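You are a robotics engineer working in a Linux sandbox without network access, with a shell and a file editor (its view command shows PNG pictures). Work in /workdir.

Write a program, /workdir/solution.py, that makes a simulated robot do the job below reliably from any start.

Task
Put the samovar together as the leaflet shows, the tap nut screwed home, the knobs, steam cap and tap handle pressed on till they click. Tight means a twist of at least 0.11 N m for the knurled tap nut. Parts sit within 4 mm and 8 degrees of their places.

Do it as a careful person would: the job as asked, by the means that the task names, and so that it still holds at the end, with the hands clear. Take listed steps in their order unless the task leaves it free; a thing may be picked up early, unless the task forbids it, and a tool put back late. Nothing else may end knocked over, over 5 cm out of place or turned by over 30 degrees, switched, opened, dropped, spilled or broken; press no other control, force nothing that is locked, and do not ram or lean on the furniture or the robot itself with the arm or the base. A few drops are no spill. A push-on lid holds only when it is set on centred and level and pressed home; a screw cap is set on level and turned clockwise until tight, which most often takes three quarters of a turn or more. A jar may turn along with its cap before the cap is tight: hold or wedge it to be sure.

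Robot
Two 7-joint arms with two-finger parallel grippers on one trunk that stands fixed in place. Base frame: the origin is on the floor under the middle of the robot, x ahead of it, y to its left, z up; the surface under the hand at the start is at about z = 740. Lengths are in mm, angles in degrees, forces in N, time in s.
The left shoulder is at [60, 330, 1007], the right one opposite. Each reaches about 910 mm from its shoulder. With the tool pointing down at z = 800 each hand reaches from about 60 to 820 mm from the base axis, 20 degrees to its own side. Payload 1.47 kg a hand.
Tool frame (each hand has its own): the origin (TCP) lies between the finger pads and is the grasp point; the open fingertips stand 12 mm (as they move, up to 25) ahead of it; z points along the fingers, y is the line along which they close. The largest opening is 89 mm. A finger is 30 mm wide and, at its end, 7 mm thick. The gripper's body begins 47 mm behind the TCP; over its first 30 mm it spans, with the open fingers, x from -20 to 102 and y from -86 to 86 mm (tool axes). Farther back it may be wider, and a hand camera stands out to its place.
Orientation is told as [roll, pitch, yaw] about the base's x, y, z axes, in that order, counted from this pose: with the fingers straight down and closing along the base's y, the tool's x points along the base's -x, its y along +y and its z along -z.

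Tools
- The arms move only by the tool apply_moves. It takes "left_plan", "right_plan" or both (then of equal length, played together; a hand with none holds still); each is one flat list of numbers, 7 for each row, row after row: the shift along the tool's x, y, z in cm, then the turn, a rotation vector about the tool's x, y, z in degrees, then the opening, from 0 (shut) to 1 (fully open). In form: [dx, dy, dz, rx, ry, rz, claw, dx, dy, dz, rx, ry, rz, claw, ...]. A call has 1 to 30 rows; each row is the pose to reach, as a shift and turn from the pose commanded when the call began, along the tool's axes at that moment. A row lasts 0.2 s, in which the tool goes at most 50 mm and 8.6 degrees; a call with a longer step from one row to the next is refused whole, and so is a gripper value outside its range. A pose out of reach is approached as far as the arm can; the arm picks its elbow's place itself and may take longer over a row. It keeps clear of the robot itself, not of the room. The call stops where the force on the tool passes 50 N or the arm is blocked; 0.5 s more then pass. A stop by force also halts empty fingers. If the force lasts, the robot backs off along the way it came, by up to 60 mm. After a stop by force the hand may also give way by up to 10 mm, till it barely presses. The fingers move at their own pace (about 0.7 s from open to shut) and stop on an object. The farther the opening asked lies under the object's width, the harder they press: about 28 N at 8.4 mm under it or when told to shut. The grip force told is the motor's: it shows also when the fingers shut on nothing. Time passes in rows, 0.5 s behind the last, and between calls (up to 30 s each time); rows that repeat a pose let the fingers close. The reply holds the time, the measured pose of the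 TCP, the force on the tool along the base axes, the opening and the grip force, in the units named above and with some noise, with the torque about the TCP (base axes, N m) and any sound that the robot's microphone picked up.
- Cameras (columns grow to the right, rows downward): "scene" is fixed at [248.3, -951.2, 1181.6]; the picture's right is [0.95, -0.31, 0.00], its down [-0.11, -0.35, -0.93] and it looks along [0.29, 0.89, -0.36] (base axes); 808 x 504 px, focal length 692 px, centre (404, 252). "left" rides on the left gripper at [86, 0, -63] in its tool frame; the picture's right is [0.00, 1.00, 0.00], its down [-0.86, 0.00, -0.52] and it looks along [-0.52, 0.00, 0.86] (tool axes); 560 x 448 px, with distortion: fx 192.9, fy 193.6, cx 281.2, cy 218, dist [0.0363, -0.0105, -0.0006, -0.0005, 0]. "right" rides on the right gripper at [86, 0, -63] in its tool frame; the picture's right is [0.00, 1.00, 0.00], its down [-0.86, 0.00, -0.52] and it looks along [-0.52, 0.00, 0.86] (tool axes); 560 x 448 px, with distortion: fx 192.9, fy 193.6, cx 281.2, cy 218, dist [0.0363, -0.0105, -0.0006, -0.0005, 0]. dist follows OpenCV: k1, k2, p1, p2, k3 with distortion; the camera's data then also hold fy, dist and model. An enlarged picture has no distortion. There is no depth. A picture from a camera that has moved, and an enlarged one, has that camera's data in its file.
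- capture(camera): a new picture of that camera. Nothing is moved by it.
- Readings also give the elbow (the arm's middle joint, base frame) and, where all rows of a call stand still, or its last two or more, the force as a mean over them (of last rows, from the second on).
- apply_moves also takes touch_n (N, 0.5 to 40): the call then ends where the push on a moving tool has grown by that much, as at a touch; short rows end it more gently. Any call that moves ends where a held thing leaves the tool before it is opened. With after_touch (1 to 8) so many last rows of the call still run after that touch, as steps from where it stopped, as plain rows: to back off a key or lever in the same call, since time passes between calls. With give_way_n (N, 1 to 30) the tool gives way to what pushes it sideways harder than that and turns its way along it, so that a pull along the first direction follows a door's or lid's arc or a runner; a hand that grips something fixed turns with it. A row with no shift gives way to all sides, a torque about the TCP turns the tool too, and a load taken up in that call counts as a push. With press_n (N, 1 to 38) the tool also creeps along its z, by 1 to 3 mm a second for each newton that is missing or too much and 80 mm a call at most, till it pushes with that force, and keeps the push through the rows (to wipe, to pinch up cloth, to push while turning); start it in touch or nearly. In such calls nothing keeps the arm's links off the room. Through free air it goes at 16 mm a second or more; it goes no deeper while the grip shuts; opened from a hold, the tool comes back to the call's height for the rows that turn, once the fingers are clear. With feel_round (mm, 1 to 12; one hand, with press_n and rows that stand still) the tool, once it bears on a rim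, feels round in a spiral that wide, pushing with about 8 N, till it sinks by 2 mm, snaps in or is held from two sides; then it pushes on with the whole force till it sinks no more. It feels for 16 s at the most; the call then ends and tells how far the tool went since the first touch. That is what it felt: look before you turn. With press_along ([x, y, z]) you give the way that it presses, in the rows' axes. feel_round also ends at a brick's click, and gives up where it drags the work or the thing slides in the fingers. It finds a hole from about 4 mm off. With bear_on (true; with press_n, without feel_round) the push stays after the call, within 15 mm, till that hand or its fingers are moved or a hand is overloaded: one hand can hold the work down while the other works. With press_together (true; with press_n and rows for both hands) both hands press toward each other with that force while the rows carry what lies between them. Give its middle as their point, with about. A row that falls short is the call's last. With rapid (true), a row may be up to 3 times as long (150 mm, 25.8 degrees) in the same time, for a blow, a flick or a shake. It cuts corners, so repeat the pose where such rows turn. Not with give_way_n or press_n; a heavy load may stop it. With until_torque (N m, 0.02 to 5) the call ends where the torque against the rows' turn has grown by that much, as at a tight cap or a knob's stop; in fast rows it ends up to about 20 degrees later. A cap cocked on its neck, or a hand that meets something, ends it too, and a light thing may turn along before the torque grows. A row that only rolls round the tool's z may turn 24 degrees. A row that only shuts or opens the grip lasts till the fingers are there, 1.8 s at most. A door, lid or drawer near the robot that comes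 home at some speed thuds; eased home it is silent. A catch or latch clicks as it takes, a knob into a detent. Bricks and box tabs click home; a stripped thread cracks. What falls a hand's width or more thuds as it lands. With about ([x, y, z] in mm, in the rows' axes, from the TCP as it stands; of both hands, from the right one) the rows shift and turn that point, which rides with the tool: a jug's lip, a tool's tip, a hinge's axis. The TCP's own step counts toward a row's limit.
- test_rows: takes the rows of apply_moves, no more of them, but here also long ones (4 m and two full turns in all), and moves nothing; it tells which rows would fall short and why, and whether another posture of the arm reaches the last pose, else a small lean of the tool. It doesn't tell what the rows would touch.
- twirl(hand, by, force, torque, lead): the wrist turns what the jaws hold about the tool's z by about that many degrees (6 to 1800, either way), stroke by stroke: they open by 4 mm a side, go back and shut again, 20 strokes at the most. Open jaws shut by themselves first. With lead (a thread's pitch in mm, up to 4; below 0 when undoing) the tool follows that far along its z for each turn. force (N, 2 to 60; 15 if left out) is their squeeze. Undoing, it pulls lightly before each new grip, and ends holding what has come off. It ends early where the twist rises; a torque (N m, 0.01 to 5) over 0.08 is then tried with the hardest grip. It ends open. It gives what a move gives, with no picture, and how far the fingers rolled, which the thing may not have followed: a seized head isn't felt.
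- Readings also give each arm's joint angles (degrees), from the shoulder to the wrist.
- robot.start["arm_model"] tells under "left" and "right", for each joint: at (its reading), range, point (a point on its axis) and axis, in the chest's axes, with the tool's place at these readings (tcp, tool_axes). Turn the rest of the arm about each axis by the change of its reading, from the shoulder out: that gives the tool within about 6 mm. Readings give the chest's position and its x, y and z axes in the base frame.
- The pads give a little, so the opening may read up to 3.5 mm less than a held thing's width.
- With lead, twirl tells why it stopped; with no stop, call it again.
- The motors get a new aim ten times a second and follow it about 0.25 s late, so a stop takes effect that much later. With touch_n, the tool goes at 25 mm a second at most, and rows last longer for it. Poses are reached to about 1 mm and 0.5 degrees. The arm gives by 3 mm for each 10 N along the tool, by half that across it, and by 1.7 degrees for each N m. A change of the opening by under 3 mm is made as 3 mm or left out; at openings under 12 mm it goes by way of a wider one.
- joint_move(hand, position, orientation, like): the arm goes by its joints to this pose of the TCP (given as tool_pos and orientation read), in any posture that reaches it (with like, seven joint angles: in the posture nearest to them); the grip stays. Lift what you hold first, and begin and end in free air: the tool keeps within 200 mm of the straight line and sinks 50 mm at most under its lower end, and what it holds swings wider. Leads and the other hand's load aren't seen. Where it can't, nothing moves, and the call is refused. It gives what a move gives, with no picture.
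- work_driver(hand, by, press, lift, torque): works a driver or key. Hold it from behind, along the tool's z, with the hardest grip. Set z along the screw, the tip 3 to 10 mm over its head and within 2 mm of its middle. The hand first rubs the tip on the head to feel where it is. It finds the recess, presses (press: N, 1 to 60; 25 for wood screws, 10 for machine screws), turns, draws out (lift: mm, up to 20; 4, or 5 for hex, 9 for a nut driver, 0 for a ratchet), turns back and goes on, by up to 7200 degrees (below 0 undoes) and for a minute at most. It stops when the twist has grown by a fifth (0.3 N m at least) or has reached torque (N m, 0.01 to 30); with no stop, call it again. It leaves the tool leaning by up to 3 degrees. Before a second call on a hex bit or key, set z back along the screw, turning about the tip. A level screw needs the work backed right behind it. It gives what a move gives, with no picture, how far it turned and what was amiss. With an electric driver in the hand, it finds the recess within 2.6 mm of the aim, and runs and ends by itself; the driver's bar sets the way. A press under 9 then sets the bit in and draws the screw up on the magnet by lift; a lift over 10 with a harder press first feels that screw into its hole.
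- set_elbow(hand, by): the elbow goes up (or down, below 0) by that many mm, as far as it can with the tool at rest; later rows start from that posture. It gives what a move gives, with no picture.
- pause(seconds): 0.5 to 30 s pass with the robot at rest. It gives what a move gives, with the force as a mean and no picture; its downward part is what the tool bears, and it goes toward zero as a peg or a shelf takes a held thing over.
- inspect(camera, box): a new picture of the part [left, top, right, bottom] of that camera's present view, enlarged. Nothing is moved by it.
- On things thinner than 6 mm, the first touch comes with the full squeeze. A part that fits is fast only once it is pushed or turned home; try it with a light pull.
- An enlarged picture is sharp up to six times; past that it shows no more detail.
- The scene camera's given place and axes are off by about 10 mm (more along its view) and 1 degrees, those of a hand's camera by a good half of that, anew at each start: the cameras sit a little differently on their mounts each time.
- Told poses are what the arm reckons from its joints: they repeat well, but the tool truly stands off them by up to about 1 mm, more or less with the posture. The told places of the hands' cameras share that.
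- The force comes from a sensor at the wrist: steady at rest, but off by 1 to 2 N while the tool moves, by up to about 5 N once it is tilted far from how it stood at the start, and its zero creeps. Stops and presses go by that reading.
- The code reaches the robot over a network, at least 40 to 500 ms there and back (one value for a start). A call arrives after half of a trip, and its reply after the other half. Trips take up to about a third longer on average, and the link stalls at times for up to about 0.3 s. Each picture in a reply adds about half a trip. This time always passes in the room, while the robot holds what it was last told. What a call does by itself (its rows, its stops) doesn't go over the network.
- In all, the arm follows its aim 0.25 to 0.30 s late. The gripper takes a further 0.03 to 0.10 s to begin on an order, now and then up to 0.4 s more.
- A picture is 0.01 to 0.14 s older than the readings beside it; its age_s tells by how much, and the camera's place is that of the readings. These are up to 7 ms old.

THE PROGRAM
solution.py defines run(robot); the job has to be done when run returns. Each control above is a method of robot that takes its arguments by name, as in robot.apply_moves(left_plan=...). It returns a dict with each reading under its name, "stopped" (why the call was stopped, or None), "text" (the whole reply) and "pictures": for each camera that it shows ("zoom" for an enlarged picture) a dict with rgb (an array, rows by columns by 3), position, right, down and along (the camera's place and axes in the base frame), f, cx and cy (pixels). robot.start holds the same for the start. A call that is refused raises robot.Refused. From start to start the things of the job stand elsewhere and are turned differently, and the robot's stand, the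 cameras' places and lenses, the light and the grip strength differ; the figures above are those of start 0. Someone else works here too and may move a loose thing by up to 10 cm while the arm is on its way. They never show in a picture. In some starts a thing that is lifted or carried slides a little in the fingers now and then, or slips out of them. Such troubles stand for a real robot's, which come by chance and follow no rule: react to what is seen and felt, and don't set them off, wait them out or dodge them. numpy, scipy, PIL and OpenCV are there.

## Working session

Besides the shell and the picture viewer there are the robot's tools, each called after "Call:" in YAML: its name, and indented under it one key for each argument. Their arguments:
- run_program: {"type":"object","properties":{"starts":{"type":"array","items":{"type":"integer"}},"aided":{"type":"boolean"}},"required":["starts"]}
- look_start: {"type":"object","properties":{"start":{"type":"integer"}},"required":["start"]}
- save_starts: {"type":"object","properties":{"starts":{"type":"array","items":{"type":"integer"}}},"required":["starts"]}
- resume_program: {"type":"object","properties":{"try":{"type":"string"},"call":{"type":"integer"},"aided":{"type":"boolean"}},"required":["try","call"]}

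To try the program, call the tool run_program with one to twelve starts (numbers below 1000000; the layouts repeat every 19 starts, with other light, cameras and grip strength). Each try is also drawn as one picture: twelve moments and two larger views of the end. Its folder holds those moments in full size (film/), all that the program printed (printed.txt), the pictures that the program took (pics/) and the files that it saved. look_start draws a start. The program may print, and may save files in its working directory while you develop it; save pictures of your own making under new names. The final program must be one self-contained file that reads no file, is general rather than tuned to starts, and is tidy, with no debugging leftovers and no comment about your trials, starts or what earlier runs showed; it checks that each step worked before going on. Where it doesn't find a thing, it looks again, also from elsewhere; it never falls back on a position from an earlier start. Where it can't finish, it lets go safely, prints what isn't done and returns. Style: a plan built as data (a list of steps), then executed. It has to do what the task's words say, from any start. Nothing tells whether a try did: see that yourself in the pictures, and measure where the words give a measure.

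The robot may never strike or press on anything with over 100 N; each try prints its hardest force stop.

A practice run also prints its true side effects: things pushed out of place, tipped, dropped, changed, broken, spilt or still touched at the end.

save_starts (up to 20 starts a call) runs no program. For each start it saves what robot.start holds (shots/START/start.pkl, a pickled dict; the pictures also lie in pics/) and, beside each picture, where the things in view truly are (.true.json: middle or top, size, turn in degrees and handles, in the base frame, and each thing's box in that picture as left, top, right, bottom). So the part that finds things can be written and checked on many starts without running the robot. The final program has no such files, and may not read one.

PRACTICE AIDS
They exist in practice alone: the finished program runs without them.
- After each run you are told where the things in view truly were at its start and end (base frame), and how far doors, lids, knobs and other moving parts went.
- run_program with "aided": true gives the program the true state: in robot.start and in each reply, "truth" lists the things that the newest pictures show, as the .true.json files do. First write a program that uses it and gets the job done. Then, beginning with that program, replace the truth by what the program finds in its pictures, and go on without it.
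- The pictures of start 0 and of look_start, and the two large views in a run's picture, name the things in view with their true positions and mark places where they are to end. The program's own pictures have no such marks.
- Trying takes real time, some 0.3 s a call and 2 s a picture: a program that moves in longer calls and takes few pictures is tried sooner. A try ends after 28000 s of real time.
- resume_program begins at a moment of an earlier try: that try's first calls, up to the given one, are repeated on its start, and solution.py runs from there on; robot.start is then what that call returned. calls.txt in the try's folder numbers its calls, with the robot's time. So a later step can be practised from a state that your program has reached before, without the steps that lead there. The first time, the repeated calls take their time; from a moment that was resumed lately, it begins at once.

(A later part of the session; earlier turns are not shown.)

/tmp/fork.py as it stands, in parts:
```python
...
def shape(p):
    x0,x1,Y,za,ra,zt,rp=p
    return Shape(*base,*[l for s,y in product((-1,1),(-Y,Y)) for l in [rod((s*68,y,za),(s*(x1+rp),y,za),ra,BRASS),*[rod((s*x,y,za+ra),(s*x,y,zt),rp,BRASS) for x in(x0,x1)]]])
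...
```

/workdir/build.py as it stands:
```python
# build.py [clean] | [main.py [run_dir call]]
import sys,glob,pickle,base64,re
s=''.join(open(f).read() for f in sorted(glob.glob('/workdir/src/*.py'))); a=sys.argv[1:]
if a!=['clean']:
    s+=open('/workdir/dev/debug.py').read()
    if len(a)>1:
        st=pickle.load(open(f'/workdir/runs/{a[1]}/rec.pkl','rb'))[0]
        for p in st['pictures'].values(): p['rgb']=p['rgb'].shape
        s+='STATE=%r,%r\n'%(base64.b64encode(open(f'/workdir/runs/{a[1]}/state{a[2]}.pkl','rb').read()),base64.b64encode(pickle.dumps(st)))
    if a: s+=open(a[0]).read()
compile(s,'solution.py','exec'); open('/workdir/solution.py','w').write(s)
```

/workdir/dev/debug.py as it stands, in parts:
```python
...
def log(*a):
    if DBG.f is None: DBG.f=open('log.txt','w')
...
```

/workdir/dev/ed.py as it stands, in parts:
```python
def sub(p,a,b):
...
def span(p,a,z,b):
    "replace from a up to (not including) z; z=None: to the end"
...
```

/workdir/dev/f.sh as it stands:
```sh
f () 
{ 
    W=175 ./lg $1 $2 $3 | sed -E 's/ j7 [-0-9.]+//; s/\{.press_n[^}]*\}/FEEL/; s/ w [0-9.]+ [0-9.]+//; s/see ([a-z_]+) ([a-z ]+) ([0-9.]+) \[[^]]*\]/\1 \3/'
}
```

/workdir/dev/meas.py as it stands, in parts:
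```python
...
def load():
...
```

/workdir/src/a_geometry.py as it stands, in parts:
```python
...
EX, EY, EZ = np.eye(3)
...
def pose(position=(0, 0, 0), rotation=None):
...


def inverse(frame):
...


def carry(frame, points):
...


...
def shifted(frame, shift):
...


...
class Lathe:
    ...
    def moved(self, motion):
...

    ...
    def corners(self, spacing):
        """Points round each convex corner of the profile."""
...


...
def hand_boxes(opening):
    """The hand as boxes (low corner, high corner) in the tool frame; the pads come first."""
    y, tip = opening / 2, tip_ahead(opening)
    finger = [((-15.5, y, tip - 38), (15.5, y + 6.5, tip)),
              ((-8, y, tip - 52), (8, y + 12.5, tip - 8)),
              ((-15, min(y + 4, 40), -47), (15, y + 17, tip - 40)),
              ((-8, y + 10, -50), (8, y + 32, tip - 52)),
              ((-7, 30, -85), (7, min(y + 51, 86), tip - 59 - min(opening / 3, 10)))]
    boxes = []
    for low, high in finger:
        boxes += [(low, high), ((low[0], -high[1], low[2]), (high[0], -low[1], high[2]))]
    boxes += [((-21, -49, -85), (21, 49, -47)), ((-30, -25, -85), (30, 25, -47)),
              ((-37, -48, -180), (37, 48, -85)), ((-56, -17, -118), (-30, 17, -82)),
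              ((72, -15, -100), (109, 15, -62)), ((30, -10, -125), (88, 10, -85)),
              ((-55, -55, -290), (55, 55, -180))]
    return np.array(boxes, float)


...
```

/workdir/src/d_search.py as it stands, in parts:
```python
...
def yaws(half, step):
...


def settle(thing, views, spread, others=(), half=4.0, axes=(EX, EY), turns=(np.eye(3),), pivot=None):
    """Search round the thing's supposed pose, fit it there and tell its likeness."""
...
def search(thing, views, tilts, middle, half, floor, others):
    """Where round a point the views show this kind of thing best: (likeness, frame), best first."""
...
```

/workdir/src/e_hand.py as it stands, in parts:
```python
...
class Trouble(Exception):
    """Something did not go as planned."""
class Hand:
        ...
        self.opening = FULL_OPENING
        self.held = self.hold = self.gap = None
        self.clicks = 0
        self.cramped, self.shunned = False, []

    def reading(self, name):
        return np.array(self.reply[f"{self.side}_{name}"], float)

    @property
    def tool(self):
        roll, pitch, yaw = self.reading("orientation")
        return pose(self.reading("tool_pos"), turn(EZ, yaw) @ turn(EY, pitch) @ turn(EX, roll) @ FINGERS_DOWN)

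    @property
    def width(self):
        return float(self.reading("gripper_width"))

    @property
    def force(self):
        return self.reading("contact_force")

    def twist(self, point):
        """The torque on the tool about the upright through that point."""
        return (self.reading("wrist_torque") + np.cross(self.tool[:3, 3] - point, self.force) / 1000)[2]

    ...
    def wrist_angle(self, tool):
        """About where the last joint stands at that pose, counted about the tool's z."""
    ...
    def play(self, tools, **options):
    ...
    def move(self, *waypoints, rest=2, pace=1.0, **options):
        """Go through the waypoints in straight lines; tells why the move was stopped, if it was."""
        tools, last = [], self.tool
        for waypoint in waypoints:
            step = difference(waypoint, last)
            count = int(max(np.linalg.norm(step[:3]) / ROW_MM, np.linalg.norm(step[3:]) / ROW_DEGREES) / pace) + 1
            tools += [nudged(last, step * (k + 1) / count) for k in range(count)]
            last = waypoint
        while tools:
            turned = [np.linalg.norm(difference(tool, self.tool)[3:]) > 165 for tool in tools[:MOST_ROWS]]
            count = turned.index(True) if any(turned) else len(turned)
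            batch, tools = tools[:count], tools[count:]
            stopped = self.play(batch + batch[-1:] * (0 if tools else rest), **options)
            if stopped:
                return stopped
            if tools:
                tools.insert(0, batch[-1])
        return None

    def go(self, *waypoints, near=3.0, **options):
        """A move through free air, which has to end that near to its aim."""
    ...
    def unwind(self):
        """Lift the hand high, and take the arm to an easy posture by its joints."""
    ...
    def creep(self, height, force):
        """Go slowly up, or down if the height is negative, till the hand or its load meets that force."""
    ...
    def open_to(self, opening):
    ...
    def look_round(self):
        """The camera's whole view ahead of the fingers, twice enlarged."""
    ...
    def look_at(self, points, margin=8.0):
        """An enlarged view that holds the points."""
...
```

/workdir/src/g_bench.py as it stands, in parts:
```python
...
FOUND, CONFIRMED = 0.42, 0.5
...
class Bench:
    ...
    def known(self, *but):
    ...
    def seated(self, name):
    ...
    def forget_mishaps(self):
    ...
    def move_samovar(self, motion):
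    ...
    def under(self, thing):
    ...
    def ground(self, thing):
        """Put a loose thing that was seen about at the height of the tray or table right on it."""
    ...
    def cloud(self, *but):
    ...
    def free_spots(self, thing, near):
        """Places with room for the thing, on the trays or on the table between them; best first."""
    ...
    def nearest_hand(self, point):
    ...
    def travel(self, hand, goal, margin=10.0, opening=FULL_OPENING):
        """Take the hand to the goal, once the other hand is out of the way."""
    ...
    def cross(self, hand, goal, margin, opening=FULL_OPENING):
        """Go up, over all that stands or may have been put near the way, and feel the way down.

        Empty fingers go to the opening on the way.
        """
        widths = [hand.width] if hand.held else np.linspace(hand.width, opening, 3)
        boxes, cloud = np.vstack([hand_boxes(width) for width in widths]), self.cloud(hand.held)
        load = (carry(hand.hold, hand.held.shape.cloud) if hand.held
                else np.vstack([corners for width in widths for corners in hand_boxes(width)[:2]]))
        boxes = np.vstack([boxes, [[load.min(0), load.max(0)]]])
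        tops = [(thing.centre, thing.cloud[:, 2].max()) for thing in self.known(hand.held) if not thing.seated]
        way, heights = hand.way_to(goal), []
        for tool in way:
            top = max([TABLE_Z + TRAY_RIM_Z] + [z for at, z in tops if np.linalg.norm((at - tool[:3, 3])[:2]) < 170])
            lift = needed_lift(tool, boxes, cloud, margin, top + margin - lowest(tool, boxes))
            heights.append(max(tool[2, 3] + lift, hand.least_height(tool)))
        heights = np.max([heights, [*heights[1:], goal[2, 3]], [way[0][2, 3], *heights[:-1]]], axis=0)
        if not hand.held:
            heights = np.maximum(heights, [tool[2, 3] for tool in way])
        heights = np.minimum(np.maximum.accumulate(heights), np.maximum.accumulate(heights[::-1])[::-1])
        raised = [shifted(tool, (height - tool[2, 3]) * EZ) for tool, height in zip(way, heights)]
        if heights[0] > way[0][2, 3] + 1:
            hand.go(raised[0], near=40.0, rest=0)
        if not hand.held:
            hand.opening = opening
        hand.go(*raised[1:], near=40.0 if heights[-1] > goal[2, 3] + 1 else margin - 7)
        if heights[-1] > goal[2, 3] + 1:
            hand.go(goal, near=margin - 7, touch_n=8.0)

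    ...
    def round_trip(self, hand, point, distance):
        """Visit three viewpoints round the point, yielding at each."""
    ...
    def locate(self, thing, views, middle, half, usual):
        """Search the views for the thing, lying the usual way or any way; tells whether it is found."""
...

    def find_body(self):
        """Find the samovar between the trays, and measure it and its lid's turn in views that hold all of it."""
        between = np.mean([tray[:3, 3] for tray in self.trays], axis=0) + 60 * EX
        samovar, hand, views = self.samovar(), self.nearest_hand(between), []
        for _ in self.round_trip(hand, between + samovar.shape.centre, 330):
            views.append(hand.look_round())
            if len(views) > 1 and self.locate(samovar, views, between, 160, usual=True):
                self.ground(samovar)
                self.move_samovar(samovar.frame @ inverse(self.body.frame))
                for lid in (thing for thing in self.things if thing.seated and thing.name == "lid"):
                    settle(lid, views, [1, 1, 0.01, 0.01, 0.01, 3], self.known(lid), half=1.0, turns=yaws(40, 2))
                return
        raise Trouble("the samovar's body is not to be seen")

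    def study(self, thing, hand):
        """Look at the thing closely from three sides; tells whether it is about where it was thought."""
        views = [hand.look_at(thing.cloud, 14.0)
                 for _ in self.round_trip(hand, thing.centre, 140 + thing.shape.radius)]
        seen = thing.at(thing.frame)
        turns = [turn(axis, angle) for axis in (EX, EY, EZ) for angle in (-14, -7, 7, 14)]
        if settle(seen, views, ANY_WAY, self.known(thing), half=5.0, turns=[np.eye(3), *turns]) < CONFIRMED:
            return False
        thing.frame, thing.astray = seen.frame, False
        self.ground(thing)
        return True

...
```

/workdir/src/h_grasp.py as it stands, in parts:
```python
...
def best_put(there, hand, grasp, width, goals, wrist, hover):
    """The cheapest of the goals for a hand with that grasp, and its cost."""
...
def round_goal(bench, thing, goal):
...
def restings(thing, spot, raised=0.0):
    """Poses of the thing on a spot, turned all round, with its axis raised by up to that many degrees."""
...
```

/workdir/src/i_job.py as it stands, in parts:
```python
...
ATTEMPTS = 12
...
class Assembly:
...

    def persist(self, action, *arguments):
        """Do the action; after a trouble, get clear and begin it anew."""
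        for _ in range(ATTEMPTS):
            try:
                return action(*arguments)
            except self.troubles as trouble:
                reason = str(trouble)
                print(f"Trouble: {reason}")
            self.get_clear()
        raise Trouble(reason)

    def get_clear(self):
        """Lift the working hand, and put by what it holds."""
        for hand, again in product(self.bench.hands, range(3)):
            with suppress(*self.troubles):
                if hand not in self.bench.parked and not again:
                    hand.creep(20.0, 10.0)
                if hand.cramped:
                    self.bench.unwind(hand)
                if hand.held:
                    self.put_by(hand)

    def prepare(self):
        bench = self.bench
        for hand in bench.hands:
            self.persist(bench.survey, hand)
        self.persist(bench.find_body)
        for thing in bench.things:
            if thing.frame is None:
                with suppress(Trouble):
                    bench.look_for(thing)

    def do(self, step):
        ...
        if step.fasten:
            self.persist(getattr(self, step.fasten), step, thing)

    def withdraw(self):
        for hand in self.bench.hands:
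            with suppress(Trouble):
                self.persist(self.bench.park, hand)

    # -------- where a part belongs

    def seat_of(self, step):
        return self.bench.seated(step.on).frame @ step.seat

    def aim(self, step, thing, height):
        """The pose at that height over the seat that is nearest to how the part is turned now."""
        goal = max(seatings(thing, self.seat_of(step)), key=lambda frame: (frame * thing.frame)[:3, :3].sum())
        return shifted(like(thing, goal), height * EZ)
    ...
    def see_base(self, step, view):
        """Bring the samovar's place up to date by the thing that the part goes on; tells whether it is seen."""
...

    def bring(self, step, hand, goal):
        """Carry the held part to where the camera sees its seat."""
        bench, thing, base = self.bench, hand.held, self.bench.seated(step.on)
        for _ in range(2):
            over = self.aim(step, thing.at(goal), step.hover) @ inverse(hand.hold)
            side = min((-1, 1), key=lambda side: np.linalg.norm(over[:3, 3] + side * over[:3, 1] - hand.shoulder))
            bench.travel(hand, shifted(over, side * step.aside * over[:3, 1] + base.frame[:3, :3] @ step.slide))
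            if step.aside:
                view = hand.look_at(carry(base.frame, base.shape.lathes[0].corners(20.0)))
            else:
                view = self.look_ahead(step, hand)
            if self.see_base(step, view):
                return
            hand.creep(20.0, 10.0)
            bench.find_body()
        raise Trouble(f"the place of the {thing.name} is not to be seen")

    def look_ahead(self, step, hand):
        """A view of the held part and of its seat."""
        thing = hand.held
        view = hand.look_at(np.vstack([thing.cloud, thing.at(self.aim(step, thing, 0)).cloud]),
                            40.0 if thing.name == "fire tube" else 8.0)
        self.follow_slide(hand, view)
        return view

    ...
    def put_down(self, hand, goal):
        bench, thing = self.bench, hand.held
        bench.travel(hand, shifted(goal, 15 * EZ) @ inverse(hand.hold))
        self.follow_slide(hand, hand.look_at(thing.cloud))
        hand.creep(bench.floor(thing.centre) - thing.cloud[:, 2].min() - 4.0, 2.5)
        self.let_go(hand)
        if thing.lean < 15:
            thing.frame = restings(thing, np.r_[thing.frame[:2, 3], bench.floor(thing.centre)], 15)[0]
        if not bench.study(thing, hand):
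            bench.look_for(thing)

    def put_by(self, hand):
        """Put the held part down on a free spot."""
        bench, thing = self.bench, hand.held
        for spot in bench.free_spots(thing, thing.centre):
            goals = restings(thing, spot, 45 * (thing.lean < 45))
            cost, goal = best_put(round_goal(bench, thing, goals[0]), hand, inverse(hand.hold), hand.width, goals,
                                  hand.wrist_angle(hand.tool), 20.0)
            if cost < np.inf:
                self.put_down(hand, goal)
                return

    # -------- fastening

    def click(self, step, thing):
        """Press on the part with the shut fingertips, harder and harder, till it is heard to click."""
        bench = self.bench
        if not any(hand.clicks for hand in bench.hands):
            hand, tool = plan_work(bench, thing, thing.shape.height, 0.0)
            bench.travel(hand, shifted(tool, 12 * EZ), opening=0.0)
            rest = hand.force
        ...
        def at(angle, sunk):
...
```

View /workdir/runs/017_start75/film.png

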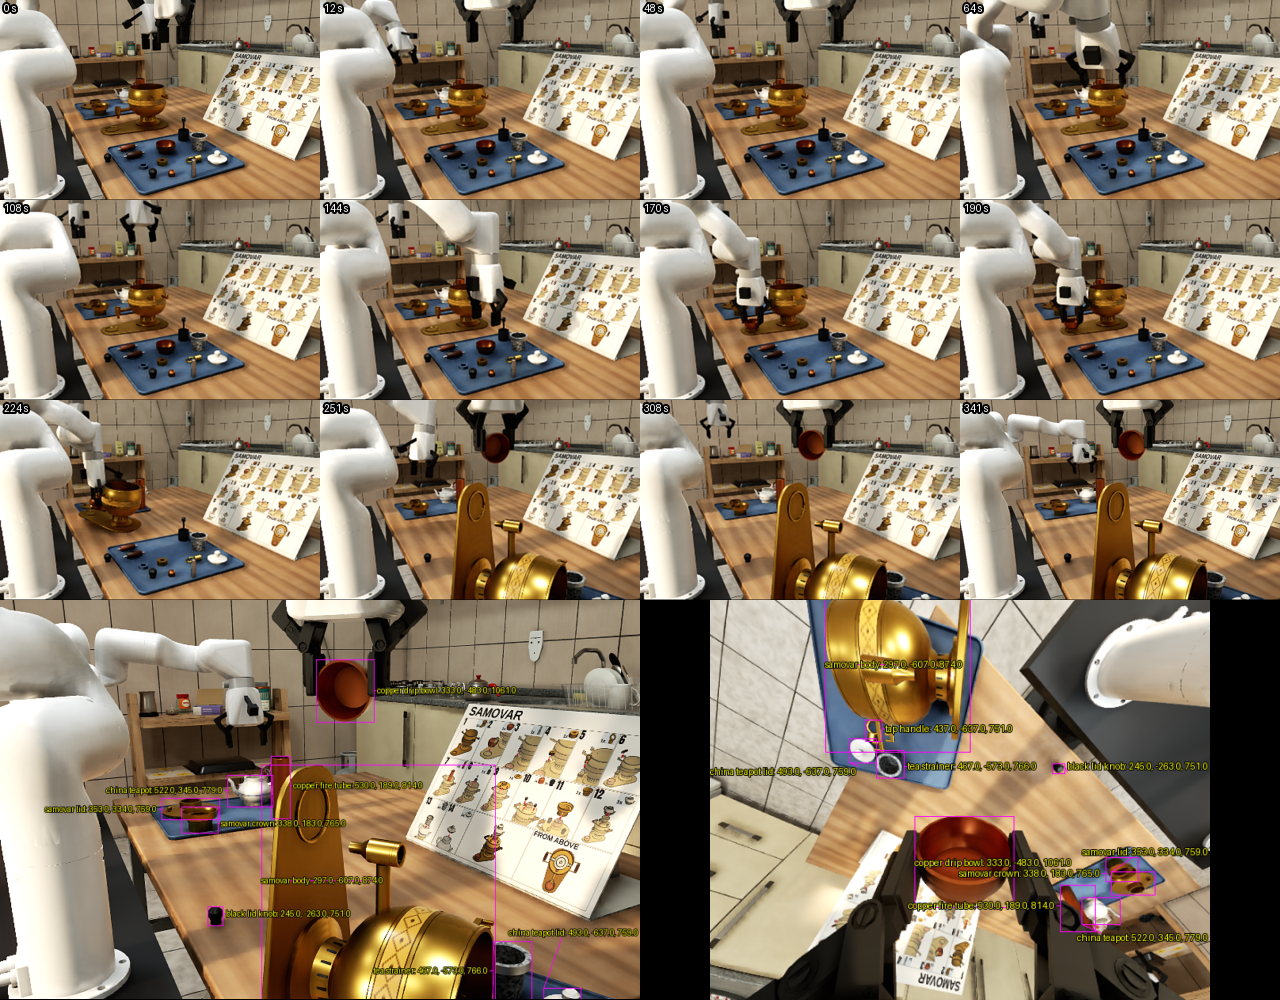

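```bash
cd /workdir
source dev/f.sh; f 017_start66 57 100 | cut -c1-140 | grep -v "t5.0" | head -36; grep "stopped in row.*limit" runs/017_start66/log.txt | cut -c1-110; cat > dev/body.py <<'E'
import pickle,sys,numpy as np
for d in sys.argv[1:]:
    rec=pickle.load(open(f'/workdir/runs/{d}/rec.pkl','rb'))[1]; last=None; o=[]
    for c,n,k,r in rec:
        for q in r.get('truth') or []:
            if q['name']=='samovar body':
                p=np.r_[q['centre'][:2],q['yaw']]
                if last is not None and np.abs((p-last[1]+180)%360-180).max()>2.5: o.append(f'{last[0]}-{c} {(p-last[1]).astype(int).tolist()}')
                last=c,p
    print(d[-3:],'; '.join(o[:8]))
E
python3 dev/body.py $(ls runs | grep 017 | grep -v 75)
```

```text
[57] search body [0.73 0.31 0.14 0.11] [457.72 26.13 739.95] lean 0 (([-0.85,0.1 ,-0.21]),0,-168.0)
[57] == state drip bowl
[57] mounts [-1.22 -4.43 3.23 0.37 -0.32 -0.21] [8.69 1.56 8.3 0.59 -0.45 -0.33]
[57] plan drip bowl left cost 2.3 tilt 0>0 open 78 to [427.17 166.05 745.8]
[58] l 12 [491.9,-179.7,852.0] [-0.1,0.0,-150.5] F [-0.1,-0.4,-0.7] 
[59] l 4 t8.0 [491.3,-179.5,801.9] [-0.1,0.0,-150.5] F [0.2,-0.2,-0.5] 
[60] pick 0.9 at [491.49 -180.43 744.01] lean 0.0 err (([-0.51,-0.42,0.51]),0,-90.0)
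[61] l 3 t8.0 [491.8,-180.2,782.8] [-0.1,0.0,-150.5] F [-0.1,0.0,-0.4] 
[62] l 1 [491.8,-180.1,783.1] [-0.1,0.0,-150.5] F [-0.2,-0.1,-0.2] 
[63] pick 0.83 at [491.47 -180.6 744.03] lean 0.1 err (([-0.51,-0.59,0.53]),0,-90.0)
[64] l 2 [492.1,-180.5,797.9] [-0.1,0.0,-150.5] F [-0.7,0.0,-0.6] 
[65] l 2 [492.2,-178.9,868.3] [0.0,0.1,-150.5] F [0.5,0.7,-1.4] 
[66] l 16 [423.7,189.5,932.5] [0.0,-0.2,-122.6] F [0.2,-0.4,-0.6] 
[67] l 6 t8.0 [423.5,190.5,792.6] [0.0,-0.2,-122.6] F [-0.1,0.0,-0.8] 
[68] follow_slide 0.95 at [423.29 190.04 754.21] lean 0.3 err (([-0.7 ,0.1 ,-0.29]),0,-62.0)
[68] see_base 0.49 at [456.42 29.65 740.] lean 0.0 err (([-79.97,12.96,0.]),0,-165.0)
[69] l 4 [421.9,168.7,792.2] [-0.1,0.3,-122.6] F [-0.1,-0.1,-1.1] 
[70] follow_slide 0.95 at [421.92 168.25 753.75] lean 0.2 err (([-0.09,-0.79,0.25]),0,-62.0)
[70] see_base 0.36 at [457.46 26.74 740.] lean 0.0 err (([-76.19,10.68,0.]),0,-165.0)
[71] l 3 [430.6,168.1,791.8] [-0.4,-0.4,-122.6] F [-0.1,-0.3,-0.6] 
[72] follow_slide 0.96 at [429.66 167.52 753.22] lean 0.6 err (([-0.21,-0.44,-0.28]),1,-62.0)
[72] see_base 0.35 at [459.23 26.1 740.] lean 0.0 err (([-71.79,10.5 ,0.]),0,-165.0)
[73] l 3 [439.1,167.6,792.4] [-0.1,0.3,-122.6] F [-0.2,0.0,-0.8] 
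[74] follow_slide 0.95 at [438.93 167.38 753.84] lean 0.2 err (([-0.08,-0.67,0.34]),0,-62.0)
[74] see_base 0.34 at [460.18 24.51 740.] lean 0.0 err (([-68.07,9.25,0.]),0,-165.0)
[75] l 9 t3.0 [447.3,167.4,792.1] [0.2,-0.2,-122.6] F [-1.1,0.4,-0.1] TOUCH7
[76] l 6 t8.0 [447.8,167.6,792.0] [0.6,0.0,-122.7] F [-1.1,0.7,1.0] TOUCH4
[77] follow_slide 0.95 at [448.07 166.96 753.44] lean 0.6 err (([-0.05,-0.95,-0.06]),1,-62.0)
[84] l 6 t3.0 [447.0,168.9,791.3] [0.1,-0.1,-122.7] F [-2.4,0.7,0.1] TOUCH4
[85] l 5 t8.0 [447.4,167.1,791.8] [0.5,0.0,-122.7] F [-1.5,1.1,1.5] Tz 0.03 TOUCH3
[86] follow_slide 0.94 at [447.33 166.49 753.49] lean 0.6 err (([-0.78,-0.43,-0.02]),1,-62.0)
[93] l 6 t3.0 [447.5,169.1,791.8] [0.0,-0.1,-122.9] F [0.1,0.0,0.3] stops so far: 1,the hardest at 76 N|stopped in row 4 (left hand): the fo
[94] l 5 t8.0 [447.3,168.3,791.2] [0.5,0.0,-122.7] F [-2.7,0.9,1.0] stops so far: 1,the hardest at 76 N|TOUCH4
[95] follow_slide 0.94 at [447.63 167.69 752.35] lean 0.6 err (([-0.5 ,-0.22,-0.15]),1,-62.0)
[93 205s r702]     l 6 {'touch_n': 3.0} [447.5, 169.1, 791.8] [0.0, -0.1, -122.9] F [0.1, 0.0, 0.3] Tz 0.0 w 5
[101 218s r737]     l 9 {'touch_n': 5.0} [447.8, 166.9, 793.9] [-0.5, -0.1, -123.1] F [-0.2, 0.0, -1.3] Tz 0.0
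t50 63-64 [73, -61, -4]
t57 
t58 
t59 
t60 
t65 135-136 [3, 3, 2]
t66 57-58 [76, -10, 3]
t67 
t70 
t71 
t74 
```

```bash
cd /workdir; cat > dev/sb.py <<'E'
import re,sys,glob,collections
D=collections.defaultdict(list)
for f in sorted(sum([glob.glob(f'/workdir/runs/{p}*/log.txt') for p in sys.argv[1:]],[])):
    for l in open(f):
        if '== state' in l: st=l.split('state ')[1].strip(); first=True
        m=re.search(r'see see_base ([a-z ]+) ([0-9.]+)',l)
        if m and first: D[st].append((float(m[2]),f.split('start')[1][:-8])); first=False
for k,v in D.items(): v.sort(); print(k,' '.join(f'{a}({b})' for a,b in v[:6]),'med',v[len(v)//2][0])
E
python3 dev/sb.py 016 017; W=170 ./lg 017_start70 57 125 ' [lr] [0-9]+ |follow_sl|pick|mounts' | cut -c1-160
```

```text
drip bowl 0.0(49) 0.0(70) 0.19(51) 0.25(50) 0.49(66) 0.75(57) med 0.96
tap cone 0.48(58) 0.7(66) 0.73(54) 0.76(70) 0.77(39) 0.78(57) med 0.84
tap nut 0.64(58) 0.65(43) 0.65(67) 0.65(70) 0.68(66) 0.69(60) med 0.75
tap handle 0.57(59) 0.58(43) 0.61(39) 0.61(66) 0.62(67) 0.64(50) med 0.7
grip 0.26(65) 0.36(58) 0.4(39) 0.4(54) 0.44(42) 0.54(45) med 0.68
fire tube 0.6(43) 0.62(56) 0.63(59) 0.64(58) 0.65(54) 0.66(53) med 0.71
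basket 0.71(43) 0.73(59) 0.76(42) 0.77(44) 0.77(49) 0.77(54) med 0.78
lid 0.55(42) 0.59(43) 0.62(56) 0.63(53) 0.67(44) 0.68(58) med 0.71
steam cap 0.68(70) 0.71(49) 0.72(66) 0.74(44) 0.74(67) 0.75(57) med 0.77
knob 0.61(43) 0.64(66) 0.66(42) 0.68(44) 0.68(58) 0.69(65) med 0.88
crown 0.69(50) 0.71(42) 0.71(70) 0.73(43) 0.73(54) 0.74(59) med 0.81
teapot 0.39(71) 0.68(43) 0.7(56) 0.71(67) 0.72(54) 0.73(44) med 0.76
strainer 0.52(58) 0.53(50) 0.55(67) 0.63(44) 0.67(66) 0.67(71) med 0.72
teapot lid 0.74(42) 0.76(45) 0.78(57) 0.78(60) 0.78(65) 0.78(66) med 0.82
[57] search body [0.73 0.66 0.12 0.12] [408.38 82.68 739.51] lean 0 (([-0.1 ,0.37,-0.5]),0,82.0)
[57] == state drip bowl
[57] plan drip bowl left cost 2.0 tilt -0>-0 open 78 to [550.09 63.36 745.8]
[68] see see_base body 0.0 [-0.7 2.1 0. -0. 0. -1.] at [407.7 84.75 740.] lean 0.0 err (([-0.93,1.53,0.]),0,82.0)
[80] search body [0.73 0.57 0.1 0.09] [408.38 83.02 739.68] lean 0 (([0.01,0.46,-0.44]),0,82.0)
[83] see see_base body 0.0 [-1.4 0. 0. 0. 0. 0.] at [407.13 82.9 740.] lean 0.0 err (([-1.39,0.46,0.]),0,82.0)
[95] search body [0.74 0.73 0.1 0.08] [408.43 82.94 739.84] lean 0 (([0.06,0.43,-0.27]),0,82.0)
[95] !! trouble in place the place of the drip bowl is not to be seen
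[113] see study drip bowl 0.97 [0.53 1.18 0.52 0.01 -0.02 -0.18] at [568.36 164.82 740.52] lean 0.0 err (([0.35,0.82,0.02]),0,-41.0)
[113] plan drip bowl left cost 2.1 tilt 0>0 open 78 to [550.22 63.23 745.8]
```

```bash
cd /workdir && cp -r src src_v2 && cat > /tmp/e.py <<'E'
exec(open('/workdir/dev/ed.py').read())
sub('src/a_geometry.py','((-15, min(y + 4, 40), -47), (15, y + 17, tip - 40)),','((-18, min(y, 8 + y / 2), -47), (18, y + 17, tip - 40)),')
sub('src/e_hand.py','''    def twist(self, point):''','''    @property
    def caught(self):
        """Whether more pulls on the hand than any part weighs."""
        return np.linalg.norm(self.force) > 8.5

    def twist(self, point):''')
sub('src/e_hand.py','''            if stopped:
                raise Trouble(f"the {self.side} hand was {stopped}")
''','''            if stopped:
                self.shunned.append(waypoints[-1])
                raise Trouble(f"the {self.side} hand was {stopped}")
''')
sub('src/g_bench.py','''        widths = [hand.width] if hand.held''','''        if hand.caught:
            raise Trouble(f"the {hand.side} hand is caught")
        widths = [hand.width] if hand.held''')
sub('src/g_bench.py','''        tops = [(thing.centre, thing.cloud[:, 2].max()) for thing in self.known(hand.held) if not thing.seated]
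''','''        tops = [(thing.centre, 170, thing.cloud[:, 2].max()) for thing in self.known(hand.held) if not thing.seated]
        if self.body in self.known() and np.linalg.norm((goal - hand.tool)[:2, 3]) > 130:
            tops.append((self.body.centre, 220, self.body.cloud[:, 2].max()))
''')
sub('src/g_bench.py','''[z for at, z in tops if np.linalg.norm((at - tool[:3, 3])[:2]) < 170]''','''[z for at, near, z in tops if np.linalg.norm((at - tool[:3, 3])[:2]) < near]''')
span('src/g_bench.py','''    def find_body(self):''','''    def study(''','''    def see_samovar(self, views):
        """Bring the samovar's place up to date; tells whether the views show it about where it was."""
        samovar = self.samovar()
        loose = [thing for thing in self.known() if not thing.seated]
        if settle(samovar, views, [2, 2, 0.01, 0.01, 0.01, 1], loose, half=6.0, turns=yaws(4, 1)) < CONFIRMED:
            return False
        self.move_samovar(samovar.frame @ inverse(self.body.frame))
        return True

    def find_body(self):
        """Find the samovar between the trays, and measure it and its lid's turn in views that hold all of it."""
        samovar, views = self.samovar(), []
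        between = np.mean([tray[:3, 3] for tray in self.trays], axis=0) + 60 * EX
        middle = between if samovar.frame is None else samovar.frame[:3, 3]
        hand = self.nearest_hand(middle)
        for _ in self.round_trip(hand, middle + samovar.shape.centre, 330):
            views.append(hand.look_round())
            if len(views) > 1 and self.locate(samovar, views, middle, 160, usual=True):
                self.ground(samovar)
                self.move_samovar(samovar.frame @ inverse(self.body.frame))
                for lid in (thing for thing in self.things if thing.seated and thing.name == "lid"):
                    settle(lid, views, [1, 1, 0.01, 0.01, 0.01, 3], self.known(lid), half=1.0, turns=yaws(40, 2))
                return
        raise Trouble("the samovar's body is not to be seen")

''')
span('src/i_job.py','''    def persist(''','''    def prepare(''','''    def persist(self, action, *arguments):
        """Do the action; after a trouble, get clear and begin it anew."""
        for attempt in range(ATTEMPTS):
            try:
                if attempt:
                    self.get_clear()
                return action(*arguments)
            except self.troubles as trouble:
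                reason = str(trouble)
                print(f"Trouble: {reason}")
        raise Trouble(reason)

    def get_clear(self):
        """Lift the working hand, put by what it holds, and see whether the samovar has moved."""
        bench = self.bench
        for hand in bench.hands:
            start = hand.tool
            if hand not in bench.parked and (hand.creep(20.0, 6.0) or hand.caught):
                hand.move(start, touch_n=8.0, pace=0.1, rest=0)
                if hand.held:
                    hand.held.astray, hand.held = True, None
                hand.open_to(hand.width + 15)
                hand.play([hand.tool] * 6, give_way_n=3.0)
                hand.creep(60.0, 6.0)
            if hand.cramped:
                bench.unwind(hand)
            if hand.held:
                self.put_by(hand)
        if bench.body in bench.known():
            bench.find_body()

''')
span('src/i_job.py','''    def withdraw(self):''','''    # -------- where a part belongs''','''    def withdraw(self):
        for hand in self.bench.hands:
            with suppress(Trouble):
                if hand.held:
                    self.persist(self.put_by, hand)
                self.persist(self.bench.park, hand)

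''')
span('src/i_job.py','''    def bring(''','''    def look_ahead(''','''    def bring(self, step, hand, goal):
        """Carry the held part over the samovar, and once that is seen, down to where the camera sees the seat."""
        bench, thing, base = self.bench, hand.held, self.bench.seated(step.on)
        over = self.aim(step, thing.at(goal), step.hover) @ inverse(hand.hold)
        side = min((-1, 1), key=lambda side: np.linalg.norm(over[:3, 3] + side * over[:3, 1] - hand.shoulder))
        over = shifted(inverse(base.frame) @ over @ pose(side * step.aside * EY), step.slide)
        depth = bench.body.cloud[:, 2].max() + 10 - thing.at(base.frame @ over @ hand.hold).cloud[:, 2].min()
        bench.travel(hand, shifted(base.frame @ over, max(depth, 0.0) * EZ))
        seen = depth > 0 and bench.see_samovar([hand.look_at(bench.body.cloud)])
        if seen:
            hand.go(base.frame @ over, touch_n=8.0)
        if seen or depth <= 0:
            rim = carry(base.frame, base.shape.lathes[0].corners(20.0))
            seen |= self.see_base(step, hand.look_at(rim) if step.aside else self.look_ahead(step, hand))
        if not seen:
            raise Trouble(f"the place of the {thing.name} is not to be seen")

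''')
sub('src/i_job.py','''        bench.travel(hand, shifted(goal, 15 * EZ) @ inverse(hand.hold))
''','''        try:
            bench.travel(hand, shifted(goal, 15 * EZ) @ inverse(hand.hold))
        except Trouble:
            bench.bumps.append(bench.under(thing.at(goal))[None])
            raise
''')
span('src/i_job.py','''    def put_by(''','''    # -------- fastening''','''    def put_by(self, hand):
        """Put what the hand holds down on a free spot."""
        bench, thing = self.bench, hand.held
        for spot in bench.free_spots(thing, thing.centre) if thing else ():
            goals = restings(thing, spot, 45 * (thing.lean < 45))
            cost, goal = best_put(round_goal(bench, thing, goals[0]), hand, inverse(hand.hold), hand.width, goals,
                                  hand.wrist_angle(hand.tool), 20.0)
            if cost < np.inf:
                self.put_down(hand, goal)
                break
        if hand.held:
            bench.forget_mishaps()
            raise Trouble(f"there is no room to put the {thing.name} down")

''')
E
python3 /tmp/e.py && python3 build.py
for s in 59 67; do grep -B3 "fell short" runs/017_start$s/log.txt | sed -E 's/ [0-9]+s r[0-9]+\]/]/; s/ +/ /g; s/right hand out of reach, approached as far as the arm can//' | cut -c1-250; done; grep "!!\|== state grip\|== state fire\|plan grip" runs/017_start57/log.txt runs/017_start71/log.txt | sed -E 's/ [0-9]+s r[0-9]+\]/]/; s/ +/ /g; s/runs.017_start//; s/.log.txt//' | cut -c1-110
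```

```text
[228] r 2 [355.6, -25.4, 839.5] [1.6, 60.8, 174.0] F [-0.5, 1.0, 0.6] Tz -0.11 w 42.0 0.1 j7 43.7 
[229] r 12 [356.7, -18.5, 840.9] [-8.0, 51.8, 160.2] F [-0.3, 1.0, 0.7] Tz -0.1 w 88.7 0.0 j7 39.9 : row 2 (row 2: the arm would meet the robot's body; short by 2.0 mm and 3.0 degrees)
[230] r 10 [356.7, -18.8, 841.0] [-8.0, 51.9, 160.2] F [-0.2, 1.0, 0.5] Tz -0.11 w 88.7 0.1 j7 39.9 : row 1 (row 1: the arm would meet the robot's body; short by 8.0 mm and 8.0 degrees)
[230] !! trouble in place the right hand fell short of its aim
[130] r 1 [507.9, 52.7, 850.2] [0.0, -0.1, 129.7] F [0.1, -0.3, 0.3] Tz 0.0 w 37.2 0.0 j7 105.9 
[131] r 16 [512.7, 50.7, 848.2] [0.1, 0.2, -131.0] F [-3.6, 5.1, 0.1] Tz -0.04 w 38.5 2.9 j7 14.6 
[132] r 3 [511.0, 49.6, 849.0] [0.4, -0.2, -130.8] F [-1.4, 2.0, -0.1] Tz -0.02 w 37.7 1.4 j7 14.5 
[132] !! trouble in screw the right hand fell short of its aim
57:[251] == state grip
57:[251] plan grip right cost 5.6 tilt -0>15 open 82 to [666.35 12.77 870. ]
57:[294] !! trouble in place the grip does not go into its place
57:[311] plan grip right cost 2.8 tilt -0>0 open 38 to [666.01 12.12 870. ]
57:[331] == state grip
57:[331] plan grip right cost 2.1 tilt 0>0 open 38 to [457.29 17.93 870. ]
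57:[348] == state fire tube
71:[242] == state grip
71:[242] plan grip right cost 1.7 tilt 0>0 open 38 to [550.27 -71.25 748.9 ]
71:[264] plan grip left cost 3.9 tilt 0>0 open 38 to [693.28 166.87 870. ]
71:[284] == state grip
71:[284] plan grip right cost 6.6 tilt 0>30 open 82 to [684.39 -39.57 870. ]
71:[289] !! trouble in place the grip is no longer where it was
71:[311] plan grip right cost 7.1 tilt 0>-30 open 82 to [746.37 -41.42 870. ]
71:[354] !! trouble in place the grip does not go into its place
71:[369] plan grip right cost 7.6 tilt -0>-30 open 82 to [747.09 -40.26 870. ]
71:[413] !! trouble in place the grip does not go into its place
71:[414] plan grip right cost 7.1 tilt 18>18 open 38 to [747.83 -39.8 870. ]
71:[420] !! trouble in place the fingers missed the grip
71:[427] plan grip right cost 4.7 tilt -0>-30 open 82 to [747.83 -39.8 870. ]
71:[444] == state fire tube
```

```bash
cd /workdir && ls && wc -l src/*
```

```text
build.py
dev
lg
m.py
pics
runs
shots
solution.py
src
src_v1
src_v2
start0
t.py
v
  277 src/a_geometry.py
   72 src/b_parts.py
  261 src/c_vision.py
  186 src/d_search.py
  199 src/e_hand.py
   82 src/f_plan.py
  270 src/g_bench.py
  205 src/h_grasp.py
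  383 src/i_job.py
 1935 total
```

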